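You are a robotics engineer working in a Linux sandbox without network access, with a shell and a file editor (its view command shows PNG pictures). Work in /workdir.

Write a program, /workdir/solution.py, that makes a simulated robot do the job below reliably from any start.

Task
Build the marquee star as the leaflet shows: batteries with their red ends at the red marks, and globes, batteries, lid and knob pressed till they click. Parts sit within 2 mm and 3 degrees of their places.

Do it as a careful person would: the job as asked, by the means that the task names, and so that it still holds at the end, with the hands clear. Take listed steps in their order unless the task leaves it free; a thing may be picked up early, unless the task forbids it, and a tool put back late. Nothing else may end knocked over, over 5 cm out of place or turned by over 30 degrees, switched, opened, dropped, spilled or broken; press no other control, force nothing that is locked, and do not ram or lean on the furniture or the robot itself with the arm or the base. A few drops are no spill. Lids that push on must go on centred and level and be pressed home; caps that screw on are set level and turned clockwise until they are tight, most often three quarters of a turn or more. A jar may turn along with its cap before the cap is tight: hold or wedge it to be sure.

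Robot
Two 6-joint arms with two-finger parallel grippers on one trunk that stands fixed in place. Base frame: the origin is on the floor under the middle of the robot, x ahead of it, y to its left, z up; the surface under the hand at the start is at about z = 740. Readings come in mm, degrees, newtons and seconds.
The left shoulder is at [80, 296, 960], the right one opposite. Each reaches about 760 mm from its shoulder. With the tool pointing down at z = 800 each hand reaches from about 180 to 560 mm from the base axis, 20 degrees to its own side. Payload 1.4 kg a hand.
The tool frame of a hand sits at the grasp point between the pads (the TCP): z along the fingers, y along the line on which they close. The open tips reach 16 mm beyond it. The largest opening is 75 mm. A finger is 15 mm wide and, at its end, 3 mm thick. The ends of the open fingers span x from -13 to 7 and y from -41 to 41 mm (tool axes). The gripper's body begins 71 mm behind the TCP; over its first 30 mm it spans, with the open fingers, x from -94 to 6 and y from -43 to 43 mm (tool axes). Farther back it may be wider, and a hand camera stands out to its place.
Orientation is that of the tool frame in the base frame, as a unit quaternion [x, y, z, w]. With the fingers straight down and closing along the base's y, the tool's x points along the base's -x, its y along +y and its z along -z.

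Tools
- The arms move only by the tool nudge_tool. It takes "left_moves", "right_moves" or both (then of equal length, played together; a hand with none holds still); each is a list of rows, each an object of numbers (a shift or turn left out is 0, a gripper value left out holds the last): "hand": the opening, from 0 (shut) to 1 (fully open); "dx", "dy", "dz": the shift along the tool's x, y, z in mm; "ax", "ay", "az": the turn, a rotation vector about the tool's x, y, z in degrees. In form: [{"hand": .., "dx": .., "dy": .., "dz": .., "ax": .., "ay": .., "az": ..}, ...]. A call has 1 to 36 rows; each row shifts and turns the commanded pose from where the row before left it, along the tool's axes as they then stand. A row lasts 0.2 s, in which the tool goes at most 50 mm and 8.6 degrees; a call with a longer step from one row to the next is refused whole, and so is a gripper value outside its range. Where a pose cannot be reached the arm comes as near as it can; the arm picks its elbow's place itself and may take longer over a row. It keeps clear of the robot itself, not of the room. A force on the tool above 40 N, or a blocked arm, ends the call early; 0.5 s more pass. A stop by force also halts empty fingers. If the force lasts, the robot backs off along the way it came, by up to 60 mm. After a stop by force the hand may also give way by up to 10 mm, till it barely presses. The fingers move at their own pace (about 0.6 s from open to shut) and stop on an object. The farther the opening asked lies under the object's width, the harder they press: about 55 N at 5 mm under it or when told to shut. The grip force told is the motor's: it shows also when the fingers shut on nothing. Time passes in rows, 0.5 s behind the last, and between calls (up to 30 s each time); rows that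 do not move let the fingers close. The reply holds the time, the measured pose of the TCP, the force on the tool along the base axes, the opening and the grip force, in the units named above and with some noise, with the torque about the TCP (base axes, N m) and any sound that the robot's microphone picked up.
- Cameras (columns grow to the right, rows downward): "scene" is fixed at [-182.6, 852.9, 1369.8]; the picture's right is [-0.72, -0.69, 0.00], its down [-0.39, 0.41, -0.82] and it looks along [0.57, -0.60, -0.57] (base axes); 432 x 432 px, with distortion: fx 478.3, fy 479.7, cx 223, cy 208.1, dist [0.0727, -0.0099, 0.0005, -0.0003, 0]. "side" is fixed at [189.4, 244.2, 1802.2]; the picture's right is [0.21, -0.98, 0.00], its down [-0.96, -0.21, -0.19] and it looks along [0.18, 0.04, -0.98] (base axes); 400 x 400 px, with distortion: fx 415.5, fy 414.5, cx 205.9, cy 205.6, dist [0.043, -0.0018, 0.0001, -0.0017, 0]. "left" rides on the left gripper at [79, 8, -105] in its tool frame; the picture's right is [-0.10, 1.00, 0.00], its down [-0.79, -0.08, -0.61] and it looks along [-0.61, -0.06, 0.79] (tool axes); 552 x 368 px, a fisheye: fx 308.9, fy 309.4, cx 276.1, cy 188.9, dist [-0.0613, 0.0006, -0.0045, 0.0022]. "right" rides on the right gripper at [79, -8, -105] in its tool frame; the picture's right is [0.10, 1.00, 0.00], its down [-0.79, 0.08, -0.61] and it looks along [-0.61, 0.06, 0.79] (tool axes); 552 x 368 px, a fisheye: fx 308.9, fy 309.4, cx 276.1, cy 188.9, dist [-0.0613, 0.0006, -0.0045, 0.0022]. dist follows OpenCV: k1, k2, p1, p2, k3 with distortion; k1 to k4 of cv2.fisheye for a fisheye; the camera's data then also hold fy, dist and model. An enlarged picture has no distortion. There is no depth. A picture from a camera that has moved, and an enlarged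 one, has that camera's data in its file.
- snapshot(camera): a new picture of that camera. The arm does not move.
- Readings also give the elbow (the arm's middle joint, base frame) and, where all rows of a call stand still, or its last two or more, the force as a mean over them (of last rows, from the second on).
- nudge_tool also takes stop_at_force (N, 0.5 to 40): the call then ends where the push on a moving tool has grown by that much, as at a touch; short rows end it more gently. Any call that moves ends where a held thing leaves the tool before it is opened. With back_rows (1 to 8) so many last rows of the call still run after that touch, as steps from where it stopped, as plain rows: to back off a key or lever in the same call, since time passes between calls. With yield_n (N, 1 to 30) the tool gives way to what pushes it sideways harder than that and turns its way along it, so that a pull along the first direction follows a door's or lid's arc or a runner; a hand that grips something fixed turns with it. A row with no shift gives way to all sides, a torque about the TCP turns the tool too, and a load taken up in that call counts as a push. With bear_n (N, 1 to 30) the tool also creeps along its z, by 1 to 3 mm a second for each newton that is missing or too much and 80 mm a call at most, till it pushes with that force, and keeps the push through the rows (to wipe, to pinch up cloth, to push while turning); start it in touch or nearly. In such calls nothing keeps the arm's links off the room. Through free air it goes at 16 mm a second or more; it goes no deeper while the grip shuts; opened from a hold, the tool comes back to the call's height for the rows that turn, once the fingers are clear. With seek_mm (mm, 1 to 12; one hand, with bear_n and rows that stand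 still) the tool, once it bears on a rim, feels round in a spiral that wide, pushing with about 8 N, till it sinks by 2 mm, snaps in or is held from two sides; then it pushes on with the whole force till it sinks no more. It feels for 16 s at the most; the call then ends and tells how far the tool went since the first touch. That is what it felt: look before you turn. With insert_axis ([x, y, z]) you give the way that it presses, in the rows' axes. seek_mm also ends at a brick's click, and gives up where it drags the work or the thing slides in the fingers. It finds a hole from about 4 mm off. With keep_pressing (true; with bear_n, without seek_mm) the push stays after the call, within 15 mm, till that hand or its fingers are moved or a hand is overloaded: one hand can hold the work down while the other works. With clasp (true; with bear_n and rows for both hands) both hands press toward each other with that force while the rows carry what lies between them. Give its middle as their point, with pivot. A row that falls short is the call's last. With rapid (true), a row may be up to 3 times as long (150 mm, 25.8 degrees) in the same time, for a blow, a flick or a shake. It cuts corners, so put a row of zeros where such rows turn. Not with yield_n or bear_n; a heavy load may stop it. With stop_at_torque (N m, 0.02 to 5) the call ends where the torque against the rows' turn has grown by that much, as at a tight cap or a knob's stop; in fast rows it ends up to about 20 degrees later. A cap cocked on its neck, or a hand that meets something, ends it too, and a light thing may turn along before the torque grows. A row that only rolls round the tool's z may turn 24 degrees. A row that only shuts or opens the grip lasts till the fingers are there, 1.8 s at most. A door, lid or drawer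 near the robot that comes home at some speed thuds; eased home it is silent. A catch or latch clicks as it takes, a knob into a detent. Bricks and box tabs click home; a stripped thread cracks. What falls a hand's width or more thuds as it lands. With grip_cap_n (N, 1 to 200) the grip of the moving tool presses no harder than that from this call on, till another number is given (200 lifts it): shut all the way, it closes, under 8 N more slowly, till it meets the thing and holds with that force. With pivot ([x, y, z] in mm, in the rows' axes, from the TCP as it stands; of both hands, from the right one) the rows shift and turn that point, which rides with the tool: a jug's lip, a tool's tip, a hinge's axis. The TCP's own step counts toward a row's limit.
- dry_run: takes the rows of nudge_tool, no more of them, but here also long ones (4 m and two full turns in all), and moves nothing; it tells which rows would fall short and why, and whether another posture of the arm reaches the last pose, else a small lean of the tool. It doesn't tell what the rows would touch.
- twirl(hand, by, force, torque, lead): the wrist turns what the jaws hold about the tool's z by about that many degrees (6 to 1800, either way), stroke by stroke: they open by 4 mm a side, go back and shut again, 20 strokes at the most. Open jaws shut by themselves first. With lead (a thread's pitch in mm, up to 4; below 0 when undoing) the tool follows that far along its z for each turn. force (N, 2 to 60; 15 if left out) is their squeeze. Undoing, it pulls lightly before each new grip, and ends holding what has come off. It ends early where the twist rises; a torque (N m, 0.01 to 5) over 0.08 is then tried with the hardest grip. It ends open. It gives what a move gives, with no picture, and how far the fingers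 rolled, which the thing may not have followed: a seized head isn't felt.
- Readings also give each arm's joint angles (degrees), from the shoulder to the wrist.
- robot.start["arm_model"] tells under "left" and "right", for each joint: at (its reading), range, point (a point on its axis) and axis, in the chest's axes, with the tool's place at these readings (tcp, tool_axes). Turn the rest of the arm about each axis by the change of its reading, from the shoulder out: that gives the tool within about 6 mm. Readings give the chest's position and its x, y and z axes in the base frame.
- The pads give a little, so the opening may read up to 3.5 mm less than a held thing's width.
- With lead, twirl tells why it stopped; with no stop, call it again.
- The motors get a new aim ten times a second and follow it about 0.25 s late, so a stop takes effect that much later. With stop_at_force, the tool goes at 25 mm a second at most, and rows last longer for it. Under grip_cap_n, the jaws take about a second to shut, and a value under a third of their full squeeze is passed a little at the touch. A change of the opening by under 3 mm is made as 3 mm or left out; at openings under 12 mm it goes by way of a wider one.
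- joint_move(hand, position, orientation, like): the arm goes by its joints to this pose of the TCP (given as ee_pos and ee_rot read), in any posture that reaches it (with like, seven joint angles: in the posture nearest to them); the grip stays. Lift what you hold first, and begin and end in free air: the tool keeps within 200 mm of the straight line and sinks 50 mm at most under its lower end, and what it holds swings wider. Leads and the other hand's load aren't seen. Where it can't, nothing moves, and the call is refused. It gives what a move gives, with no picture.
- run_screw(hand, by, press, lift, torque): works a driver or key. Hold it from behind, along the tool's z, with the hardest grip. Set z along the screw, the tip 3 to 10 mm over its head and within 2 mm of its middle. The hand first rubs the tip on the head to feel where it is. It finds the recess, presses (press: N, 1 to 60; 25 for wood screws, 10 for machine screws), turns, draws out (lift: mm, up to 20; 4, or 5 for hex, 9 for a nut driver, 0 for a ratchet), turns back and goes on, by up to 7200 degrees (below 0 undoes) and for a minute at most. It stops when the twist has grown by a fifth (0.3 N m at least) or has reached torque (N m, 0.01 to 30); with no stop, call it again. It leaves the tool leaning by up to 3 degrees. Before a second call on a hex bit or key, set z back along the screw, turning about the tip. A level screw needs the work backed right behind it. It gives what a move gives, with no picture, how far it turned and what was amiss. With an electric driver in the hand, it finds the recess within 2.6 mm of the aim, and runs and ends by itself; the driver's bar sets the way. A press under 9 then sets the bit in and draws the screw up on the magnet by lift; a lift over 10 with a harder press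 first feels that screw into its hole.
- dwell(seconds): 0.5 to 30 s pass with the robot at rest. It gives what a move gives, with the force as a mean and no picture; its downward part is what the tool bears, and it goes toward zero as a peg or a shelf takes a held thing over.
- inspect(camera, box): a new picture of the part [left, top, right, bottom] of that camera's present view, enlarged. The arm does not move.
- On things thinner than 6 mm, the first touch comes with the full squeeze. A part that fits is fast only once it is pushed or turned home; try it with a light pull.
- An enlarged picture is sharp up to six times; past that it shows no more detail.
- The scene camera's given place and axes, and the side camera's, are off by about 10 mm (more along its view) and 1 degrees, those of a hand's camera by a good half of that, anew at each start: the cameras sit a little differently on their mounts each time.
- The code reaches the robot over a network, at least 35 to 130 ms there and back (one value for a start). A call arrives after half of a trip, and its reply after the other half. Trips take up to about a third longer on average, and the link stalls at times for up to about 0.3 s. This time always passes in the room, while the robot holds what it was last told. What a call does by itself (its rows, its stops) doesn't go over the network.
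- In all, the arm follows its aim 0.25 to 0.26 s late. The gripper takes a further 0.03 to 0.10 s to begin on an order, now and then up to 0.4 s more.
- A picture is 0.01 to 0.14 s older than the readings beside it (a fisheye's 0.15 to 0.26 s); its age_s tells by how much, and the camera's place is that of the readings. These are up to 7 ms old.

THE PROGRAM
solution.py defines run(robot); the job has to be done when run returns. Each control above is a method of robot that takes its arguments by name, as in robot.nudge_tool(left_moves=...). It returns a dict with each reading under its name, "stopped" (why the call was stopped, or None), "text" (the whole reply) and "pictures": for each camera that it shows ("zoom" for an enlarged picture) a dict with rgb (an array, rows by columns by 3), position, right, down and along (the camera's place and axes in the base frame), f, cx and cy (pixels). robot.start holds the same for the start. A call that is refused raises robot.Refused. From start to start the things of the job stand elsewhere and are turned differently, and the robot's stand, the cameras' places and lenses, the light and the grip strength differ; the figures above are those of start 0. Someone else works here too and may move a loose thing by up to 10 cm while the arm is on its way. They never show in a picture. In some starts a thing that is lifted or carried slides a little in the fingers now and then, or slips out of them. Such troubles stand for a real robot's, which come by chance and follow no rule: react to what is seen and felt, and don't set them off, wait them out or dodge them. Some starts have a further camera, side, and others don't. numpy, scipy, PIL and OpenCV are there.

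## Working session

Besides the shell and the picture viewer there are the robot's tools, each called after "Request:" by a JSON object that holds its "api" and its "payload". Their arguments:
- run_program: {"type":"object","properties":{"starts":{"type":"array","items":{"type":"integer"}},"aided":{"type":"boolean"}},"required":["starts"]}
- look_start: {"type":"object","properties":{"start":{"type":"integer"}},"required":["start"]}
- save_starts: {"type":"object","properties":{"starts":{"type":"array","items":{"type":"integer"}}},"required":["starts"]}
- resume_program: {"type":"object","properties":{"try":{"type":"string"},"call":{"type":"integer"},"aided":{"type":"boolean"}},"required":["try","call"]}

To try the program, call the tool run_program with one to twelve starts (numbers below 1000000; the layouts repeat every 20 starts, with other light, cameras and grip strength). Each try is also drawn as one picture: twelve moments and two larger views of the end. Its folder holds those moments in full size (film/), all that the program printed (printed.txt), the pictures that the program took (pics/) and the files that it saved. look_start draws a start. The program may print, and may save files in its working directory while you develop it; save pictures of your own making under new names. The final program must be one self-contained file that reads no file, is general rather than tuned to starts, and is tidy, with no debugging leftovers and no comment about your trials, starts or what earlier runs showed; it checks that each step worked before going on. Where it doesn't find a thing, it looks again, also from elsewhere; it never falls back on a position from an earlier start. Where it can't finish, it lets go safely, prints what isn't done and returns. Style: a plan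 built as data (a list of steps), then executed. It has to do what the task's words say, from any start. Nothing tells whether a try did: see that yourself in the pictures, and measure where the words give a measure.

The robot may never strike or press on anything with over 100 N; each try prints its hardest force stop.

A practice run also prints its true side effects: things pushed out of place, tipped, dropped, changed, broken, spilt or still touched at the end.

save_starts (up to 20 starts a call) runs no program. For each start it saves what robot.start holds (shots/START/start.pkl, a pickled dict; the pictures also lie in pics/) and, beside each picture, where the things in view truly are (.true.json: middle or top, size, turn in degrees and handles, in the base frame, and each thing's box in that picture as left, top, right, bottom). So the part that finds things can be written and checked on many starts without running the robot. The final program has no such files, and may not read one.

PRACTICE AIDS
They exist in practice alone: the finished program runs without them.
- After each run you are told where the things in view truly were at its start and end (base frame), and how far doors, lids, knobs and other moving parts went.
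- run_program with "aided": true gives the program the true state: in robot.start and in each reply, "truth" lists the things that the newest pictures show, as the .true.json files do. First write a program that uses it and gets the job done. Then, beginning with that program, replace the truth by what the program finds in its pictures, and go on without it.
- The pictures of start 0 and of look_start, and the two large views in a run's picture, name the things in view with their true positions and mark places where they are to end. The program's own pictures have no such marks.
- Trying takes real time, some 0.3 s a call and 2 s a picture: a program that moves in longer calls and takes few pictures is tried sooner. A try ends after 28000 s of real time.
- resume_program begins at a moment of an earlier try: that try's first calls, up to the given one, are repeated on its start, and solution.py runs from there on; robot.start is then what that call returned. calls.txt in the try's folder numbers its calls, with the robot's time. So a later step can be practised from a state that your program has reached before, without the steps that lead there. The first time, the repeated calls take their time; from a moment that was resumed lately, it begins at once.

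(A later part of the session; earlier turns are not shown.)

```bash
cd /workdir && cat dev/m7*.py dev/m9*.py
```

```text
# ----------------------------------------------------------------------------
# An arm. Its joints are soft and stick, so rows are worked out joint by joint
# ----------------------------------------------------------------------------

OPEN, EMPTY = 75.0, 1.0
DEAD_BAND = np.array([0.25, 0.65, 0.4, 0.35, 0.38, 0.35])      # degrees that a moving joint trails its aim
STIFFNESS = np.array([1200, 1100, 1200, 400, 200, 200])        # N mm a degree
ARCHES = [size * np.array(way) for size in (0, 2, 4, 7, 10, 14, 20, 28) for way in ([0, -1, 0, 1, 0, 0], [0, 0, -1.5, 1.5, 0, 0])]
PARKED = np.array([-55, 5, 105, 70, 90, 0])


class Trouble(Exception):
    """Something did not go as planned; the step begins again with a look."""


def camera_of(picture):
    axes = np.array([picture[axis] for axis in ('right', 'down', 'along')]).T
    return pose(picture['position'], Rotation.from_matrix(axes).as_matrix())


class Arm:
    """bias is what the true joint angles have over their readings, shift how far the whole arm then lies off,
    trim what its height errs beyond that where it is now, and mount the camera's pose in the tool's frame."""

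    def __init__(self, robot, name):
        self.robot, self.name, self.bias, self.shift, self.load = robot, name, np.zeros(6), np.zeros(3), None
        self.sightings, self.fingertips, self.failures, self.trim, self.clicks = [], [], [], 0.0, 0
        self.read(robot.start)
        self.aim = self.readings.copy()
        self.lens = View(robot.start['pictures'][name])
        self.mount = self.told_mount = inv(self.tool) @ camera_of(robot.start['pictures'][name])

    @property
    def joints(self):
        return self.readings + self.bias

    @property
    def tool(self):
        return self.tool_at(self.joints)

    @property
    def camera(self):
        return self.tool @ self.mount

    def tool_at(self, joints):
        return shifted(tool_at(self.name, joints), self.shift + self.trim * UP)

    def joints_for(self, tool):
        return joints_for(self.name, shifted(tool, -self.shift - self.trim * UP))

    def room(self, joints):
        return np.minimum(joints - JOINT_LIMITS[0], JOINT_LIMITS[1] - joints) - np.abs(self.bias)

    def read(self, reply):
        angles = np.delete(reply[f'{self.name}_joint angles'], 2)
        J, miss = jacobian(self.name, angles), reply[f'{self.name}_ee_pos'] - tool_at(self.name, angles)[:3, 3]
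        self.readings = angles + J.T @ np.linalg.solve(J @ J.T + 11 * np.eye(3), miss) + sag(angles)
        self.width = reply[f'{self.name}_width']
        self.force = np.array(reply.get(f'{self.name}_mean force', reply[f'{self.name}_wrist_force']))
        if self.load:
            part, grasp = self.load
            part.place = self.tool @ inv(grasp)

    def call(self, control, **arguments):
        try:
            reply = getattr(self.robot, control)(**arguments)
        except self.robot.Refused as refusal:
            raise Trouble(f'a call was refused: {refusal}') from refusal
        self.clicks += 'snap' in reply['text'].partition('heard:')[2] or 'click' in reply['text'].partition('heard:')[2]
        return reply

    def follow(self, path, width=None):
        """Play one row for each set of joint angles."""
        if self.room(np.array(path)).min() < min(self.room(self.joints).min(), 0) - 6:
            raise Trouble('the arm cannot reach there')
        aims = np.vstack([self.aim, np.array(path) - self.bias])
        rows = [dict(zip(('dx', 'dy', 'dz', 'ax', 'ay', 'az'), untwist(inv(a) @ b).tolist()))
                for a, b in itertools.pairwise(tool_at(self.name, aims - sag(aims)))]
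        if width is not None:
            rows[0]['hand'] = float(np.clip(width / OPEN, 0, 1))
        for first in range(0, len(rows), 36):
            reply = self.call('nudge_tool', **{f'{self.name}_moves': rows[first:first + 36]})
            self.read(reply)
            if reply['stopped'] or 'out of reach' in reply['text']:
                self.aim = self.readings.copy()
                raise Trouble(reply['stopped'] or 'the arm fell short')
        self.aim = aims[-1]

    def hold(self, rows=2, width=None):
        self.follow([self.aim + self.bias] * rows, width)

    def steps(self, corners, pace):
        """Rows from the present aim through some joint angles, none longer than pace (mm)."""
        path = []
        for a, b in itertools.pairwise([self.aim + self.bias, *corners]):
            tools = self.tool_at(np.linspace(a, b, 9))
            longest = max(max(norm(B[:3, 3] - A[:3, 3]), 5.5 * turn_between(A, B)) for A, B in itertools.pairwise(tools))
            path += list(np.linspace(a, b, int(np.ceil(8 * longest / pace - 0.01)) + 1)[1:])
        return path

    def way(self, goal, ground):
        """Rows to some joint angles by the lowest arch that clears everything."""
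        points = hand_points(self.width)
        if self.load:
            part, grasp = self.load
            points = np.r_[points, apply(inv(grasp), part.kind.points)]
        arches = []
        for arch in ARCHES[1:]:
            corners = [self.joints, self.joints + arch, goal + arch, goal]
            path = np.concatenate([np.linspace(a, b, n) for (a, b), n in zip(itertools.pairwise(corners), (4, 60, 4))])
            tools, room = self.tool_at(path), self.room(path).min(1)
            gaps, = ground.gaps(tools, points, (14,))
            slack = [gaps[end] + 0.3 * np.linalg.norm(tools[:, :3, 3] - tools[end, :3, 3], axis=1) for end in (0, -1)]
            own = body_gap(tool_at(self.name, path - self.bias), points[::3])
            faults = [(np.minimum(np.minimum(*slack), 20) - 4 - gaps).max(), min(own[0], own[-1], 14) - 3 - own.min(),
                      5 * (min(room[0], room[-1], 0) - 1 - room.min())]
            arches.append((np.maximum(faults, 0).sum(), corners))
            if arches[-1][0] == 0:
                break
        return self.steps(min(arches, key=lambda arch: arch[0])[1][1:], 30 if self.load else 44)

    def travel(self, goal, ground, width=None):
        self.trim = 0.0
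        self.follow(self.way(goal, ground) + [goal] * 3, width)
        self.aim = self.readings + np.clip(self.aim - self.readings, -DEAD_BAND, DEAD_BAND)

    def descent(self, tool, height):
        """The joint angles along a plumb line down to a pose, and the lead that keeps the joints moving there."""
        heights = np.r_[np.arange(height, 9, -9), np.arange(min(height, 9), 0, -3), 0]
        line = self.joints_for(np.array([raised(tool, h) for h in heights]))
        side = np.where(self.joints_for(raised(tool, 4)) - line[-1] > 1e-6, -1, 1)
        return line, side * DEAD_BAND

    def approach(self, tool, height, ground=None, width=None):
        """Come down on a pose from a height, with a run-up, so that each joint always arrives from the same side."""
        line, lead = self.descent(tool, height)
        run_up = line[-1] - np.sign(lead) * np.maximum(np.sign(lead) * (line[-1] - line[0]), 0.6)
        path = self.way(run_up - lead, ground) if ground else self.steps([run_up - lead], 20)
        path += [run_up - lead, run_up + lead, (run_up + line[0]) / 2 + lead, *(line + lead), line[-1] + lead]
        self.follow(path + [path[-1]], width)
        lag = self.aim - self.readings - lead
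        self.aim = self.aim - (1.0 if ground else 0.6) * lag

    def miss(self, tool, point=(0, 0, 0)):
        """By how much a point that rides with the tool is off from where it would be at that pose."""
        return apply(self.tool, point) - apply(tool, point)

    def settle(self, tool, height, within, point=(0, 0, 0), width=None, again=8, tries=5, limit=4):
        """Approach a pose till the hand has come to rest close enough to it."""
        for attempt in range(tries):
            self.approach(tool, height if attempt == 0 else again, width=width)
            miss = self.miss(tool, point)
            note(f'   settle {attempt} {miss} turn {turn_between(self.tool, tool):.2f}')
            if max(norm(miss[:2]), 0.5 * abs(miss[2])) < within * (1 + 0.25 * attempt):
                return
        if norm(miss) > limit:
            raise Trouble('the hand does not get to its place')

    def plumb(self, height, width=None):
        """Go straight up or down from where the hand is."""
        start, moved = self.joints, np.array([0, 1, 1, 1, 0, 0], bool)
        heights = np.linspace(0, 1, int(abs(height) / 6) + 3) ** (1.5 if height > 0 else 1) * height
        line = self.joints_for(np.array([raised(self.tool, h) for h in heights]))
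        lead = np.sign(line[1] - start) * DEAD_BAND
        path = np.where(moved, line + lead, self.aim + self.bias)
        self.follow([*self.steps([path[0]], 20), *path[1:], path[-1]], width)

    def touch(self):
        """Go on down in short steps till the hand no longer follows."""
        for _ in range(5):
            before = self.tool[2, 3]
            self.plumb(-7)
            note(f'   touch {before - self.tool[2, 3]:.1f} force {self.force}')
            if before - self.tool[2, 3] < 3:
                return

    def bear(self, force, point=(0, 0, 0), rows=4):
        """Push with a force (N, base axes) at a point that rides with the tool, or relax if it is nought."""
        ends = apply(self.tool, point), *(apply(T, point) for T in self.tool_at(self.joints + 0.01 * np.eye(6)))
        torques = (np.array(ends[1:]) - ends[0]) @ force / np.radians(0.01)
        goal = self.joints + torques / STIFFNESS + DEAD_BAND * np.tanh(torques / STIFFNESS / DEAD_BAND)
        self.follow([*np.linspace(self.aim + self.bias, goal, rows + 1)[1:], goal, goal])

    def grip(self, width):
        self.hold(5, width)

    def picture(self, points=None):
        """A picture from the hand, enlarged on some points if given, and its camera's pose."""
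        if points is None:
            return View(self.call('snapshot', camera=self.name)['pictures'][self.name]), self.camera
        pixels = self.lens.project(apply(inv(self.camera), points))
        low, high = (np.clip(end, 0, self.lens.size) for end in (pixels.min(0), pixels.max(0)))
        least = 45 * self.lens.focal[0] / norm(np.mean(points, 0) - self.camera[:3, 3])
        half = np.clip(max((high - low).max() / 2, least), 46, self.lens.size / 2)
        middle = np.clip((low + high) / 2, half, self.lens.size - half)
        box = np.r_[middle - half, middle + half].astype(int).tolist()
        return View(self.call('inspect', camera=self.name, box=box)['pictures']['zoom']), self.camera




# ----------------------------------------------------------------------------
# Handling the parts
# ----------------------------------------------------------------------------

PRESSES = (8, 13, 18, 23, 29)
DEPTH_GUESSES = (-0.4, -1.2, 0.6, -2.0, 1.5, -0.4)      # where to aim in turn along the line of sight


def aligned(kind, tool, held, goal):
    """The tool pose nearest to a given one at which a part, so held, lies at its goal."""
    R = (tool @ held)[:3, :3]
    R = swing(R[:, 2], goal[:3, 2]) @ R
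    if kind.period:
        spin = heading(goal[:3, :3].T @ R[:, 0])
        R = goal[:3, :3] @ rz(spin - wrap(spin, kind.period))
    return pose(goal[:3, 3], R) @ inv(held)


def close(A, B, within):
    return max(norm(A[:3, 3] - B[:3, 3]), turn_between(A, B)) < within


def describe(fit, guess):
    return f'share {fit.share:.2f} length {fit.length:.0f} off {untwist(inv(guess) @ fit.place)}'


class Builder(Bench):
    def move_board(self, place):
        self.board.place = place
        for thing in self.seated():
            thing.place = place @ thing.seat

    def forget(self, thing):
        if thing is not self.board:
            self.things.remove(thing)
        self.lost.append(thing)

    def hover(self, arm, tool, width=None):
        if not close(raised(tool, HOVER), arm.tool, 60):
            arm.trim = 0.0
        self.use(arm).approach(raised(tool, HOVER), 9, self.ground(), width)

    def fit_board(self, arm):
        """Fit the backboard with all that is on it: where it was, or else anywhere near."""
        solids = BOARD.solids + [solid.moved(thing.seat) for thing in self.seated() for solid in thing.kind.solids]
        guess, own = levelled(self.board.place, TABLE), [self.board, *self.seated()]
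        shot = arm.picture(around(apply(guess, BOARD_MARKS), 15))
        fit = self.fit(arm, shot, solids, guess, [6, 6, 3, 0.7, 0.7, 2], 6, own)
        note(f'board {describe(fit, guess)}', fit=fit)
        if fit.share < 0.72 and fit.length > 150:
            shot = arm.picture()
            places = [guess] + [place for _, place in scan(*shot, solids, 360, TABLE, 'table', hand_mask(arm), 4)]
            wide = max((self.fit(arm, shot, solids, place, [20, 20, 3, 0.7, 0.7, 8], 20, own) for place in places
                        if norm(place[:3, 3] - guess[:3, 3]) < 150), key=lambda fit: fit.support)
            note(f'board widely {describe(wide, guess)}', fit=wide)
            if wide.share > max(fit.share + 0.1, 0.7) and wide.length > 300:
                shot = arm.picture(around(apply(wide.place, BOARD_MARKS), 15))
                fit = self.fit(arm, shot, solids, wide.place, [4, 4, 3, 0.7, 0.7, 2], 4, own)
        return fit

    def sight_board(self, arm):
        fit = self.fit_board(arm)
        if fit.length > 150:
            if fit.share < 0.6:
                self.forget(self.board)
                raise Trouble('the backboard is not where it was')
            self.move_board(fit.place)

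    def find_board(self):
        for arm, rank in itertools.product(self.arms, (0, 15)):
            joints = lookouts(arm, self.ground())
            seen = sights(arm, joints, around(apply(self.board.place, BOARD_MARKS), 60)).mean(1)
            self.use(arm).travel(joints[np.argsort(-seen)[rank]], self.ground(), OPEN)
            fit = self.fit_board(arm)
            if fit.share > 0.65 and fit.length > 400:
                return self.move_board(fit.place)
        raise Trouble('the backboard is not in sight')

    def find_lost(self):
        """Look for each lost thing from where the hands are, then round where it was last, then everywhere."""
        while self.lost:
            thing = self.lost.pop()
            if thing is self.board:
                self.find_board()
                continue
            arm = min(self.arms, key=lambda arm: norm(arm.tool[:3, 3] - thing.position))
            self.examine(arm, [thing.kind])
            self.search([thing.kind], thing.position[:2], (60, 60), 3)
            self.search([thing.kind], thing.position[:2], (200, 250), 5)

    def sight_part(self, arm, part, reach):
        """A part can only lie at certain heights; what it seems to lie off from them is the arm's error."""
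        view, _ = arm.picture(around(apply(part.place, part.kind.points), reach + 6))
        guess = part.place
        for _ in range(2):
            fit = self.fit_resting(arm, (view, arm.camera), part.kind, guess, reach, [part])
            error = 0.0 if self.on_board(fit.place[:3, 3]) else self.level(part.kind, fit.place) - fit.place[2, 3]
< truncated lines 299-312 >
...he fingers, and in the same picture just where its seat is.

        Its distance from the camera is hard to see. Where it doesn't stand out, it is taken to sit as it did.
        """
        part, _ = arm.load
        kind, guess = part.kind, part.place
        points = apply(guess, kind.points)
        shot = arm.picture(around(points if seat is None else np.r_[points, apply(self.board.place @ seat, kind.points)], 6))
        axes = swing(arm.tool[:3, 2], guess[:3, 3] - arm.camera[:3, 3]) @ arm.tool[:3, :3]
        spread = [1, 0.6, 0.3, 1, 2, 1] if again and kind.small else [1.5, 0.6, 1.5, 2, 5, 2]
        fit = self.fit(arm, shot, kind.solids, guess, spread, 5, [part], axes)
        note(f'held {kind.name} {describe(fit, guess)} in tool {(inv(arm.tool) @ fit.place)[:3, 3]}', fit=fit)
        if fit.share < 0.65:
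            pads = arm.tool @ pose([0, 0, 11])
            slipped = max((self.fit(arm, shot, kind.solids, raised(pads @ pose(R=ry(angle)) @ inv(pads) @ guess, -drop),
                                    [4, 1, 3, 4, 12, 4], 6, [part], axes) for angle in (-20, 0, 20) for drop in (0, 6)),
                          key=lambda fit: fit.support)
            note(f'slipped? {describe(slipped, guess)}', fit=slipped)
            fit = slipped if slipped.share > max(fit.share + 0.15, 0.68) else fit
        if fit.share > 0.5:
            part.place, arm.load = fit.place, (part, inv(fit.place) @ arm.tool)
        if seat is not None and kind.small:
            fit = self.fit(arm, shot, BOARD.solids, self.board.place, [1, 1, 0.3, 0.1, 0.1, 0.3], 2.5, [self.board])
            note(f'seat {describe(fit, self.board.place)}', fit=fit)
            if fit.share > 0.65:
                self.move_board(fit.place)

    def pick(self, part, leg):
        """Tells whether the part was taken; it is not if a close look calls for another plan."""
        arm, kind, take = leg.arm, part.kind, leg.take
        for reach in (9, 4, 4):
            self.hover(arm, take, leg.width + 25)
            self.sight_part(arm, part, reach)
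            planned, take = take, aligned(kind, take, inv(leg.grasp), part.place)
            cost = strain(arm, take, leg.width + SLACK, Ground([t for t in self.things if t is not part]))
            note(f'take changes by {untwist(inv(planned) @ take)} cost {cost:.1f}')
            if np.isinf(cost) or turn_between(leg.take, take) > 25:
                return False
            if close(planned, take, 9):
                break
        arm.settle(take, HOVER, 1.5, (0, 0, 12), leg.width + SLACK, again=12)
        grasp = inv(part.place) @ arm.tool @ pose([0, (inv(arm.tool) @ take)[1, 3], 0])
        arm.grip(0)
        note(f'gripped width {arm.width} for {leg.width} miss {arm.miss(take)} force {arm.force}')
        if abs(arm.width + 1 - leg.width) > 3.5 or arm.width < EMPTY:
            raise Trouble(f'the fingers did not get hold of the {kind.name}')
        arm.load, part.origin = (part, grasp), arm.tool
        arm.plumb(HOVER)
        note(f'lifted width {arm.width} force {arm.force}')
        return True

    def let_go(self, arm):
        arm.load = None
        arm.grip(arm.width + 1.5 + SLACK)
        arm.plumb(HOVER)

    def lower(self, arm, put):
        """From above a tool pose, bring the part down till it rests on something, and let it go."""
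        part, grasp = arm.load
        point = inv(grasp)[:3, 3]
        arm.settle(raised(put, 7), HOVER - 7, 2.5, point, tries=2, limit=np.inf)
        arm.touch()
        note(f'set down miss {arm.miss(put, point)} force {arm.force}')
        self.let_go(arm)
        if part.kind in GLOBES:
            if part.place[2, 2] > 0.9:
                part.place = pose(part.position - NECK_END * (part.place[:3, 2] - UP))
            part.necks = 10 * np.exp(16 * (AXES @ part.place[:3, 2] - 1))
        if not self.on_board(part.position):
            part.place[2, 3] = self.level(part.kind, part.place)

    def set_down(self, leg):
        """Leave the part on its way, turned as nearly as can be as the next leg needs it."""
        arm, goal = leg.arm, leg.put @ inv(leg.grasp)
        self.hover(arm, leg.put)
        self.sight_load(arm)
        part, held = arm.load[0], inv(arm.load[1])
        change = untwist(inv(leg.put) @ aligned(part.kind, leg.put, held, goal))
        options = [pose(goal[:3, 3], leg.put[:3, :3] @ turn(share * change[3:])) @ pose(-held[:3, 3])
                   for share in (1, 0.7, 0.35, 0)]
        costs = strain(arm, np.array(options), leg.width + SLACK, self.ground())
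        note(f'set-down changes by {change} costs {costs} tilt {angle_between(goal[:3, 2], UP):.0f}')
        self.lower(arm, options[np.argmin(np.minimum(costs, 99) + [3.1, 4, 5, 3 + 3 * np.isfinite(costs).any()])])

    def press(self, arm, point, forces):
        """Push down harder and harder till a click is heard."""
        clicks = arm.clicks
        for force in forces:
            arm.bear(-force * UP, point)
            note(f'press {force}: clicks {arm.clicks - clicks} z {apply(arm.tool, point)[2]:.1f} force {arm.force} width {arm.width}')
            if arm.clicks > clicks:
                arm.bear(-(force + 3) * UP, point, 1)
                break
        arm.bear(0 * UP, point)

    def line_up(self, leg, step, put, attempt):
        """Bring the part to just above where it goes in. Gives the tool's pose at the seat, and the part's foot.

        The farther the arm reaches, the more it drifts outward on its way down, so it aims short by as much.
        """
        arm, kind, clear = leg.arm, step.kind, step.kind.entry + 4
        out, away = ((put[:3, 3] - origin) * [1, 1, 0] for origin in (SHOULDERS[arm.name], apply(put, SIGHT_LINE[0])))
        lead = unit(away) * DEPTH_GUESSES[attempt] * (not kind.period) - unit(out) * np.clip((norm(out) - 330) / 230, -0.3, 1)
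        for look in range(4):
            self.sight_load(arm, step.seat, look > 0)
            held = inv(arm.load[1])
            planned, put = put, aligned(kind, put, held, shifted(self.board.place @ step.seat, lead))
            foot = apply(held, [0, 0, kind.points[:, 2].min()])
            cost = strain(arm, raised(put, step.loose), leg.width + SLACK, self.ground())
            note(f'put changes by {untwist(inv(planned) @ put)} cost {cost:.1f} miss {arm.miss(put, foot)} turn {turn_between(arm.tool, put):.1f} lead {lead}')
            if np.isinf(cost) and not close(leg.put, put, 7):
                raise Trouble(f'the {kind.name} sits awkwardly in the hand')
            if look and norm(arm.miss(put, foot)[:2]) < 0.5 + 0.3 * look and turn_between(arm.tool, put) < 1.5:
                break
            arm.settle(raised(put, clear), 8 if look or attempt else HOVER - clear, 0.7, foot, limit=6)
        return put, foot

    def insert(self, leg, step):
        """Bring the part home; if it comes to rest on a rim, lift it and aim anew."""
        arm, put, kind, clicks = leg.arm, leg.put, step.kind, leg.arm.clicks
        self.hover(arm, put)
        for attempt in range(len(DEPTH_GUESSES)):
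            self.sight_board(arm)
            put, foot = self.line_up(leg, step, put, attempt)
            arm.plumb(step.loose - arm.miss(put, foot)[2] - 4 * (not kind.small))
            note(f'down miss {arm.miss(put, foot)} force {arm.force}')
            if step.loose:
                return
            for force in (4, *PRESSES[:3 + attempt]) if step.clicks else (4,):
                arm.bear(-force * UP, foot, 2 if force == 4 else 4)
                height = arm.miss(put, foot)[2]
                note(f'bear {force} miss {arm.miss(put, foot)} force {arm.force}')
                if arm.clicks > clicks:
                    arm.bear(-(force + 3) * UP, foot, 1)
                if arm.clicks > clicks or height > kind.entry * (0.75 if force == 4 else 0.55):
                    break
            arm.bear(0 * UP, foot)
            note(f'relaxed miss {arm.miss(put, foot)} force {arm.force}')
            if arm.clicks > clicks or (not step.clicks and (height < 0.4 * kind.entry or attempt > 1)):
                return
            arm.plumb(kind.entry + 10 - arm.miss(put, foot)[2])
        raise Trouble(f'the {kind.name} does not go in')

    def sight_seat(self, arm, part, step, height=0.0):
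        """Look at a part that was just let go. Gives how far it lies from its seat, across and in height."""
        arm.approach(arm.tool, 9, width=OPEN)
        self.sight_board(arm)
        seat = aligned(part.kind, part.place, np.eye(4), self.board.place @ step.seat)
        guess, across = raised(seat, height), 1.5 if part.kind.small else 3
        shot = arm.picture(around(apply(guess, part.kind.points), 14))
        fit = self.fit(arm, shot, part.kind.solids, guess, [across, across, 4, 4, 4, 4], 6, [part])
        note(f'check {part.kind.name} {describe(fit, seat)}', fit=fit)
        if fit.share < 0.5:
            self.forget(part)
            raise Trouble(f'the {part.kind.name} is not at its seat')
        part.place, off = fit.place, inv(seat) @ fit.place
        return norm(off[:2, 3]), np.abs((apply(off, part.kind.points) - part.kind.points)[:, 2]).max()

    def push_home(self, arm, part, step):
        """Press a battery that lies on its clips down with the shut fingertips."""
        across, _ = self.sight_seat(arm, part, step, step.loose)
        if across > 5:
            raise Trouble('the battery lies beside its slot')
        top, tips = pose(apply(part.place, [0, 0, 7.1]), arm.tool[:3, :3]) @ pose([0, 0, -16]), (0, 0, 16)
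        arm.settle(raised(top, 4), HOVER - 4, 1, tips, 0)
        arm.plumb(-6)
        self.press(arm, tips, PRESSES)
        arm.plumb(HOVER)

    def finish(self, leg, step):
        arm, (part, _) = leg.arm, leg.arm.load
        clicks = arm.clicks
        try:
            self.insert(leg, step)
        except Trouble:
            if arm.clicks == clicks:
                raise
        self.let_go(arm)
        if step.loose and arm.clicks == clicks:
            self.push_home(arm, part, step)
        if step.clicks and arm.clicks > clicks:
            part.seat = aligned(part.kind, inv(self.board.place) @ part.place, np.eye(4), step.seat)
            self.move_board(self.board.place)
            return
        across, height = self.sight_seat(arm, part, step)
        if across > 2 or height > (2 if step.clicks else 3.5):
            raise Trouble(f'the {part.kind.name} lies {across:.1f} mm beside and {height:.1f} mm above its seat')
        part.seat = levelled(inv(self.board.place) @ part.place, step.seat[2, 3])

    def clear_hands(self):
        """After trouble: put back what is still held, and get the hands up."""
        for arm in self.arms:
            if arm.load and arm.width < EMPTY:
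                self.forget(arm.load[0])
                arm.load = None
            low = self.ground().gaps(arm.tool[None], hand_points(arm.width), (10,))[0][0] < 18
            if low and not arm.load:
                self.let_go(arm)
            elif arm.load:
                arm.plumb(HOVER * (0.2 + 0.8 * low))
                self.hover(arm, arm.load[0].origin)
                self.lower(arm, arm.load[0].origin)

    def advance(self, step):
        """Carry a part one leg of its way. Tells whether the step is done."""
        self.clear_hands()
        self.find_lost()
        if not self.loose(step.kind):
            self.search([step.kind], self.board.position[:2], (220, 450), 10)
        if not self.loose(step.kind):
            raise Trouble(f'no {step.kind.name} is in sight')
        seat = self.board.place @ step.seat
        for spare in (1, 0.3):
            legs = {part: first_leg(self.arms, self.things, part, seat, step.loose, spare) for part in self.loose(step.kind)}
            part = min(legs, key=lambda part: legs[part].cost - 10 * self.on_board(part.position))
            leg = legs[part]
            if np.isfinite(leg.cost):
                break
        note(f'LEG {step.title}: {leg.arm.name} cost {leg.cost:.1f} last {leg.last} w {leg.width} take {leg.take[:3, 3]} z {leg.take[:3, 2]} put {leg.put[:3, 3]} z {leg.put[:3, 2]}')
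        if not np.isfinite(leg.cost):
            self.forget(part)
            raise Trouble(f'no hand can get at the {step.kind.name}')
        if step.kind is LINER:
            self.hover(leg.arm, leg.put, OPEN)
            self.sight_board(leg.arm)
        leg.arm.failures.append(leg.take)
        if not self.pick(part, leg):
            return False
        leg.arm.failures[-1] = leg.put
        if leg.last:
            self.finish(leg, step)
        else:
            self.set_down(leg)
        leg.arm.failures.pop()
        return leg.last

    def carry_out(self, step):
        for _ in range(14):
            try:
                if self.advance(step):
                    return
            except Trouble as trouble:
                print(f'{step.title}: {trouble}')
        raise Trouble('it takes too many tries')

    def withdraw(self):
        for _ in range(3):
            try:
                self.clear_hands()
                return self.use(None)
            except Trouble as trouble:
                print(f'withdrawing: {trouble}')


# ----------------------------------------------------------------------------
# The plan, in the leaflet's order. Seats are given in the backboard's frame
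# ----------------------------------------------------------------------------

@dataclass
class Step:
    """A part with a loose height is let go that high above its seat, and then pushed home with the fingertips."""
    title: str
    kind: Kind
    seat: np.ndarray
    clicks: bool = True
    loose: float = 0.0


PLAN = [
    Step('glitter liner over the sockets', LINER, pose([0, 0, 11.4]), clicks=False),
    Step('rim round the liner', RIM, pose([0, 0, 5]), clicks=False),
    Step('white globe at the top', WHITE_GLOBE, pose([*SOCKETS[0], 31.5])),
    Step('pink globe on the left', PINK_GLOBE, pose([*SOCKETS[1], 31.5])),
    Step('pink globe on the right', PINK_GLOBE, pose([*SOCKETS[2], 31.5])),
    Step('white globe at the lower left', WHITE_GLOBE, pose([*SOCKETS[3], 31.5])),
    Step('white globe at the lower right', WHITE_GLOBE, pose([*SOCKETS[4], 31.5])),
    Step('middle battery', BATTERY, pose([*SLOTS[1], 14.5]), loose=8),
    Step('upper battery', BATTERY, pose([*SLOTS[0], 14.5]), loose=8),
    Step('lower battery', BATTERY, pose([*SLOTS[2], 14.5]), loose=8),
    Step('battery lid', LID, pose([*SLOTS[1], 16])),
    Step('dimmer knob', KNOB, pose([*SHAFT, 11.2])),
]


def run(robot):
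    builder, to_do = Builder(robot), list(PLAN)
    try:
        builder.survey()
        while to_do:
            builder.carry_out(to_do[0])
            print(f'done: {to_do.pop(0).title}')
    except Trouble as trouble:
        print(f'stopped, because {trouble}')
        print('not done: ' + ', '.join(step.title for step in to_do))
    builder.withdraw()
```

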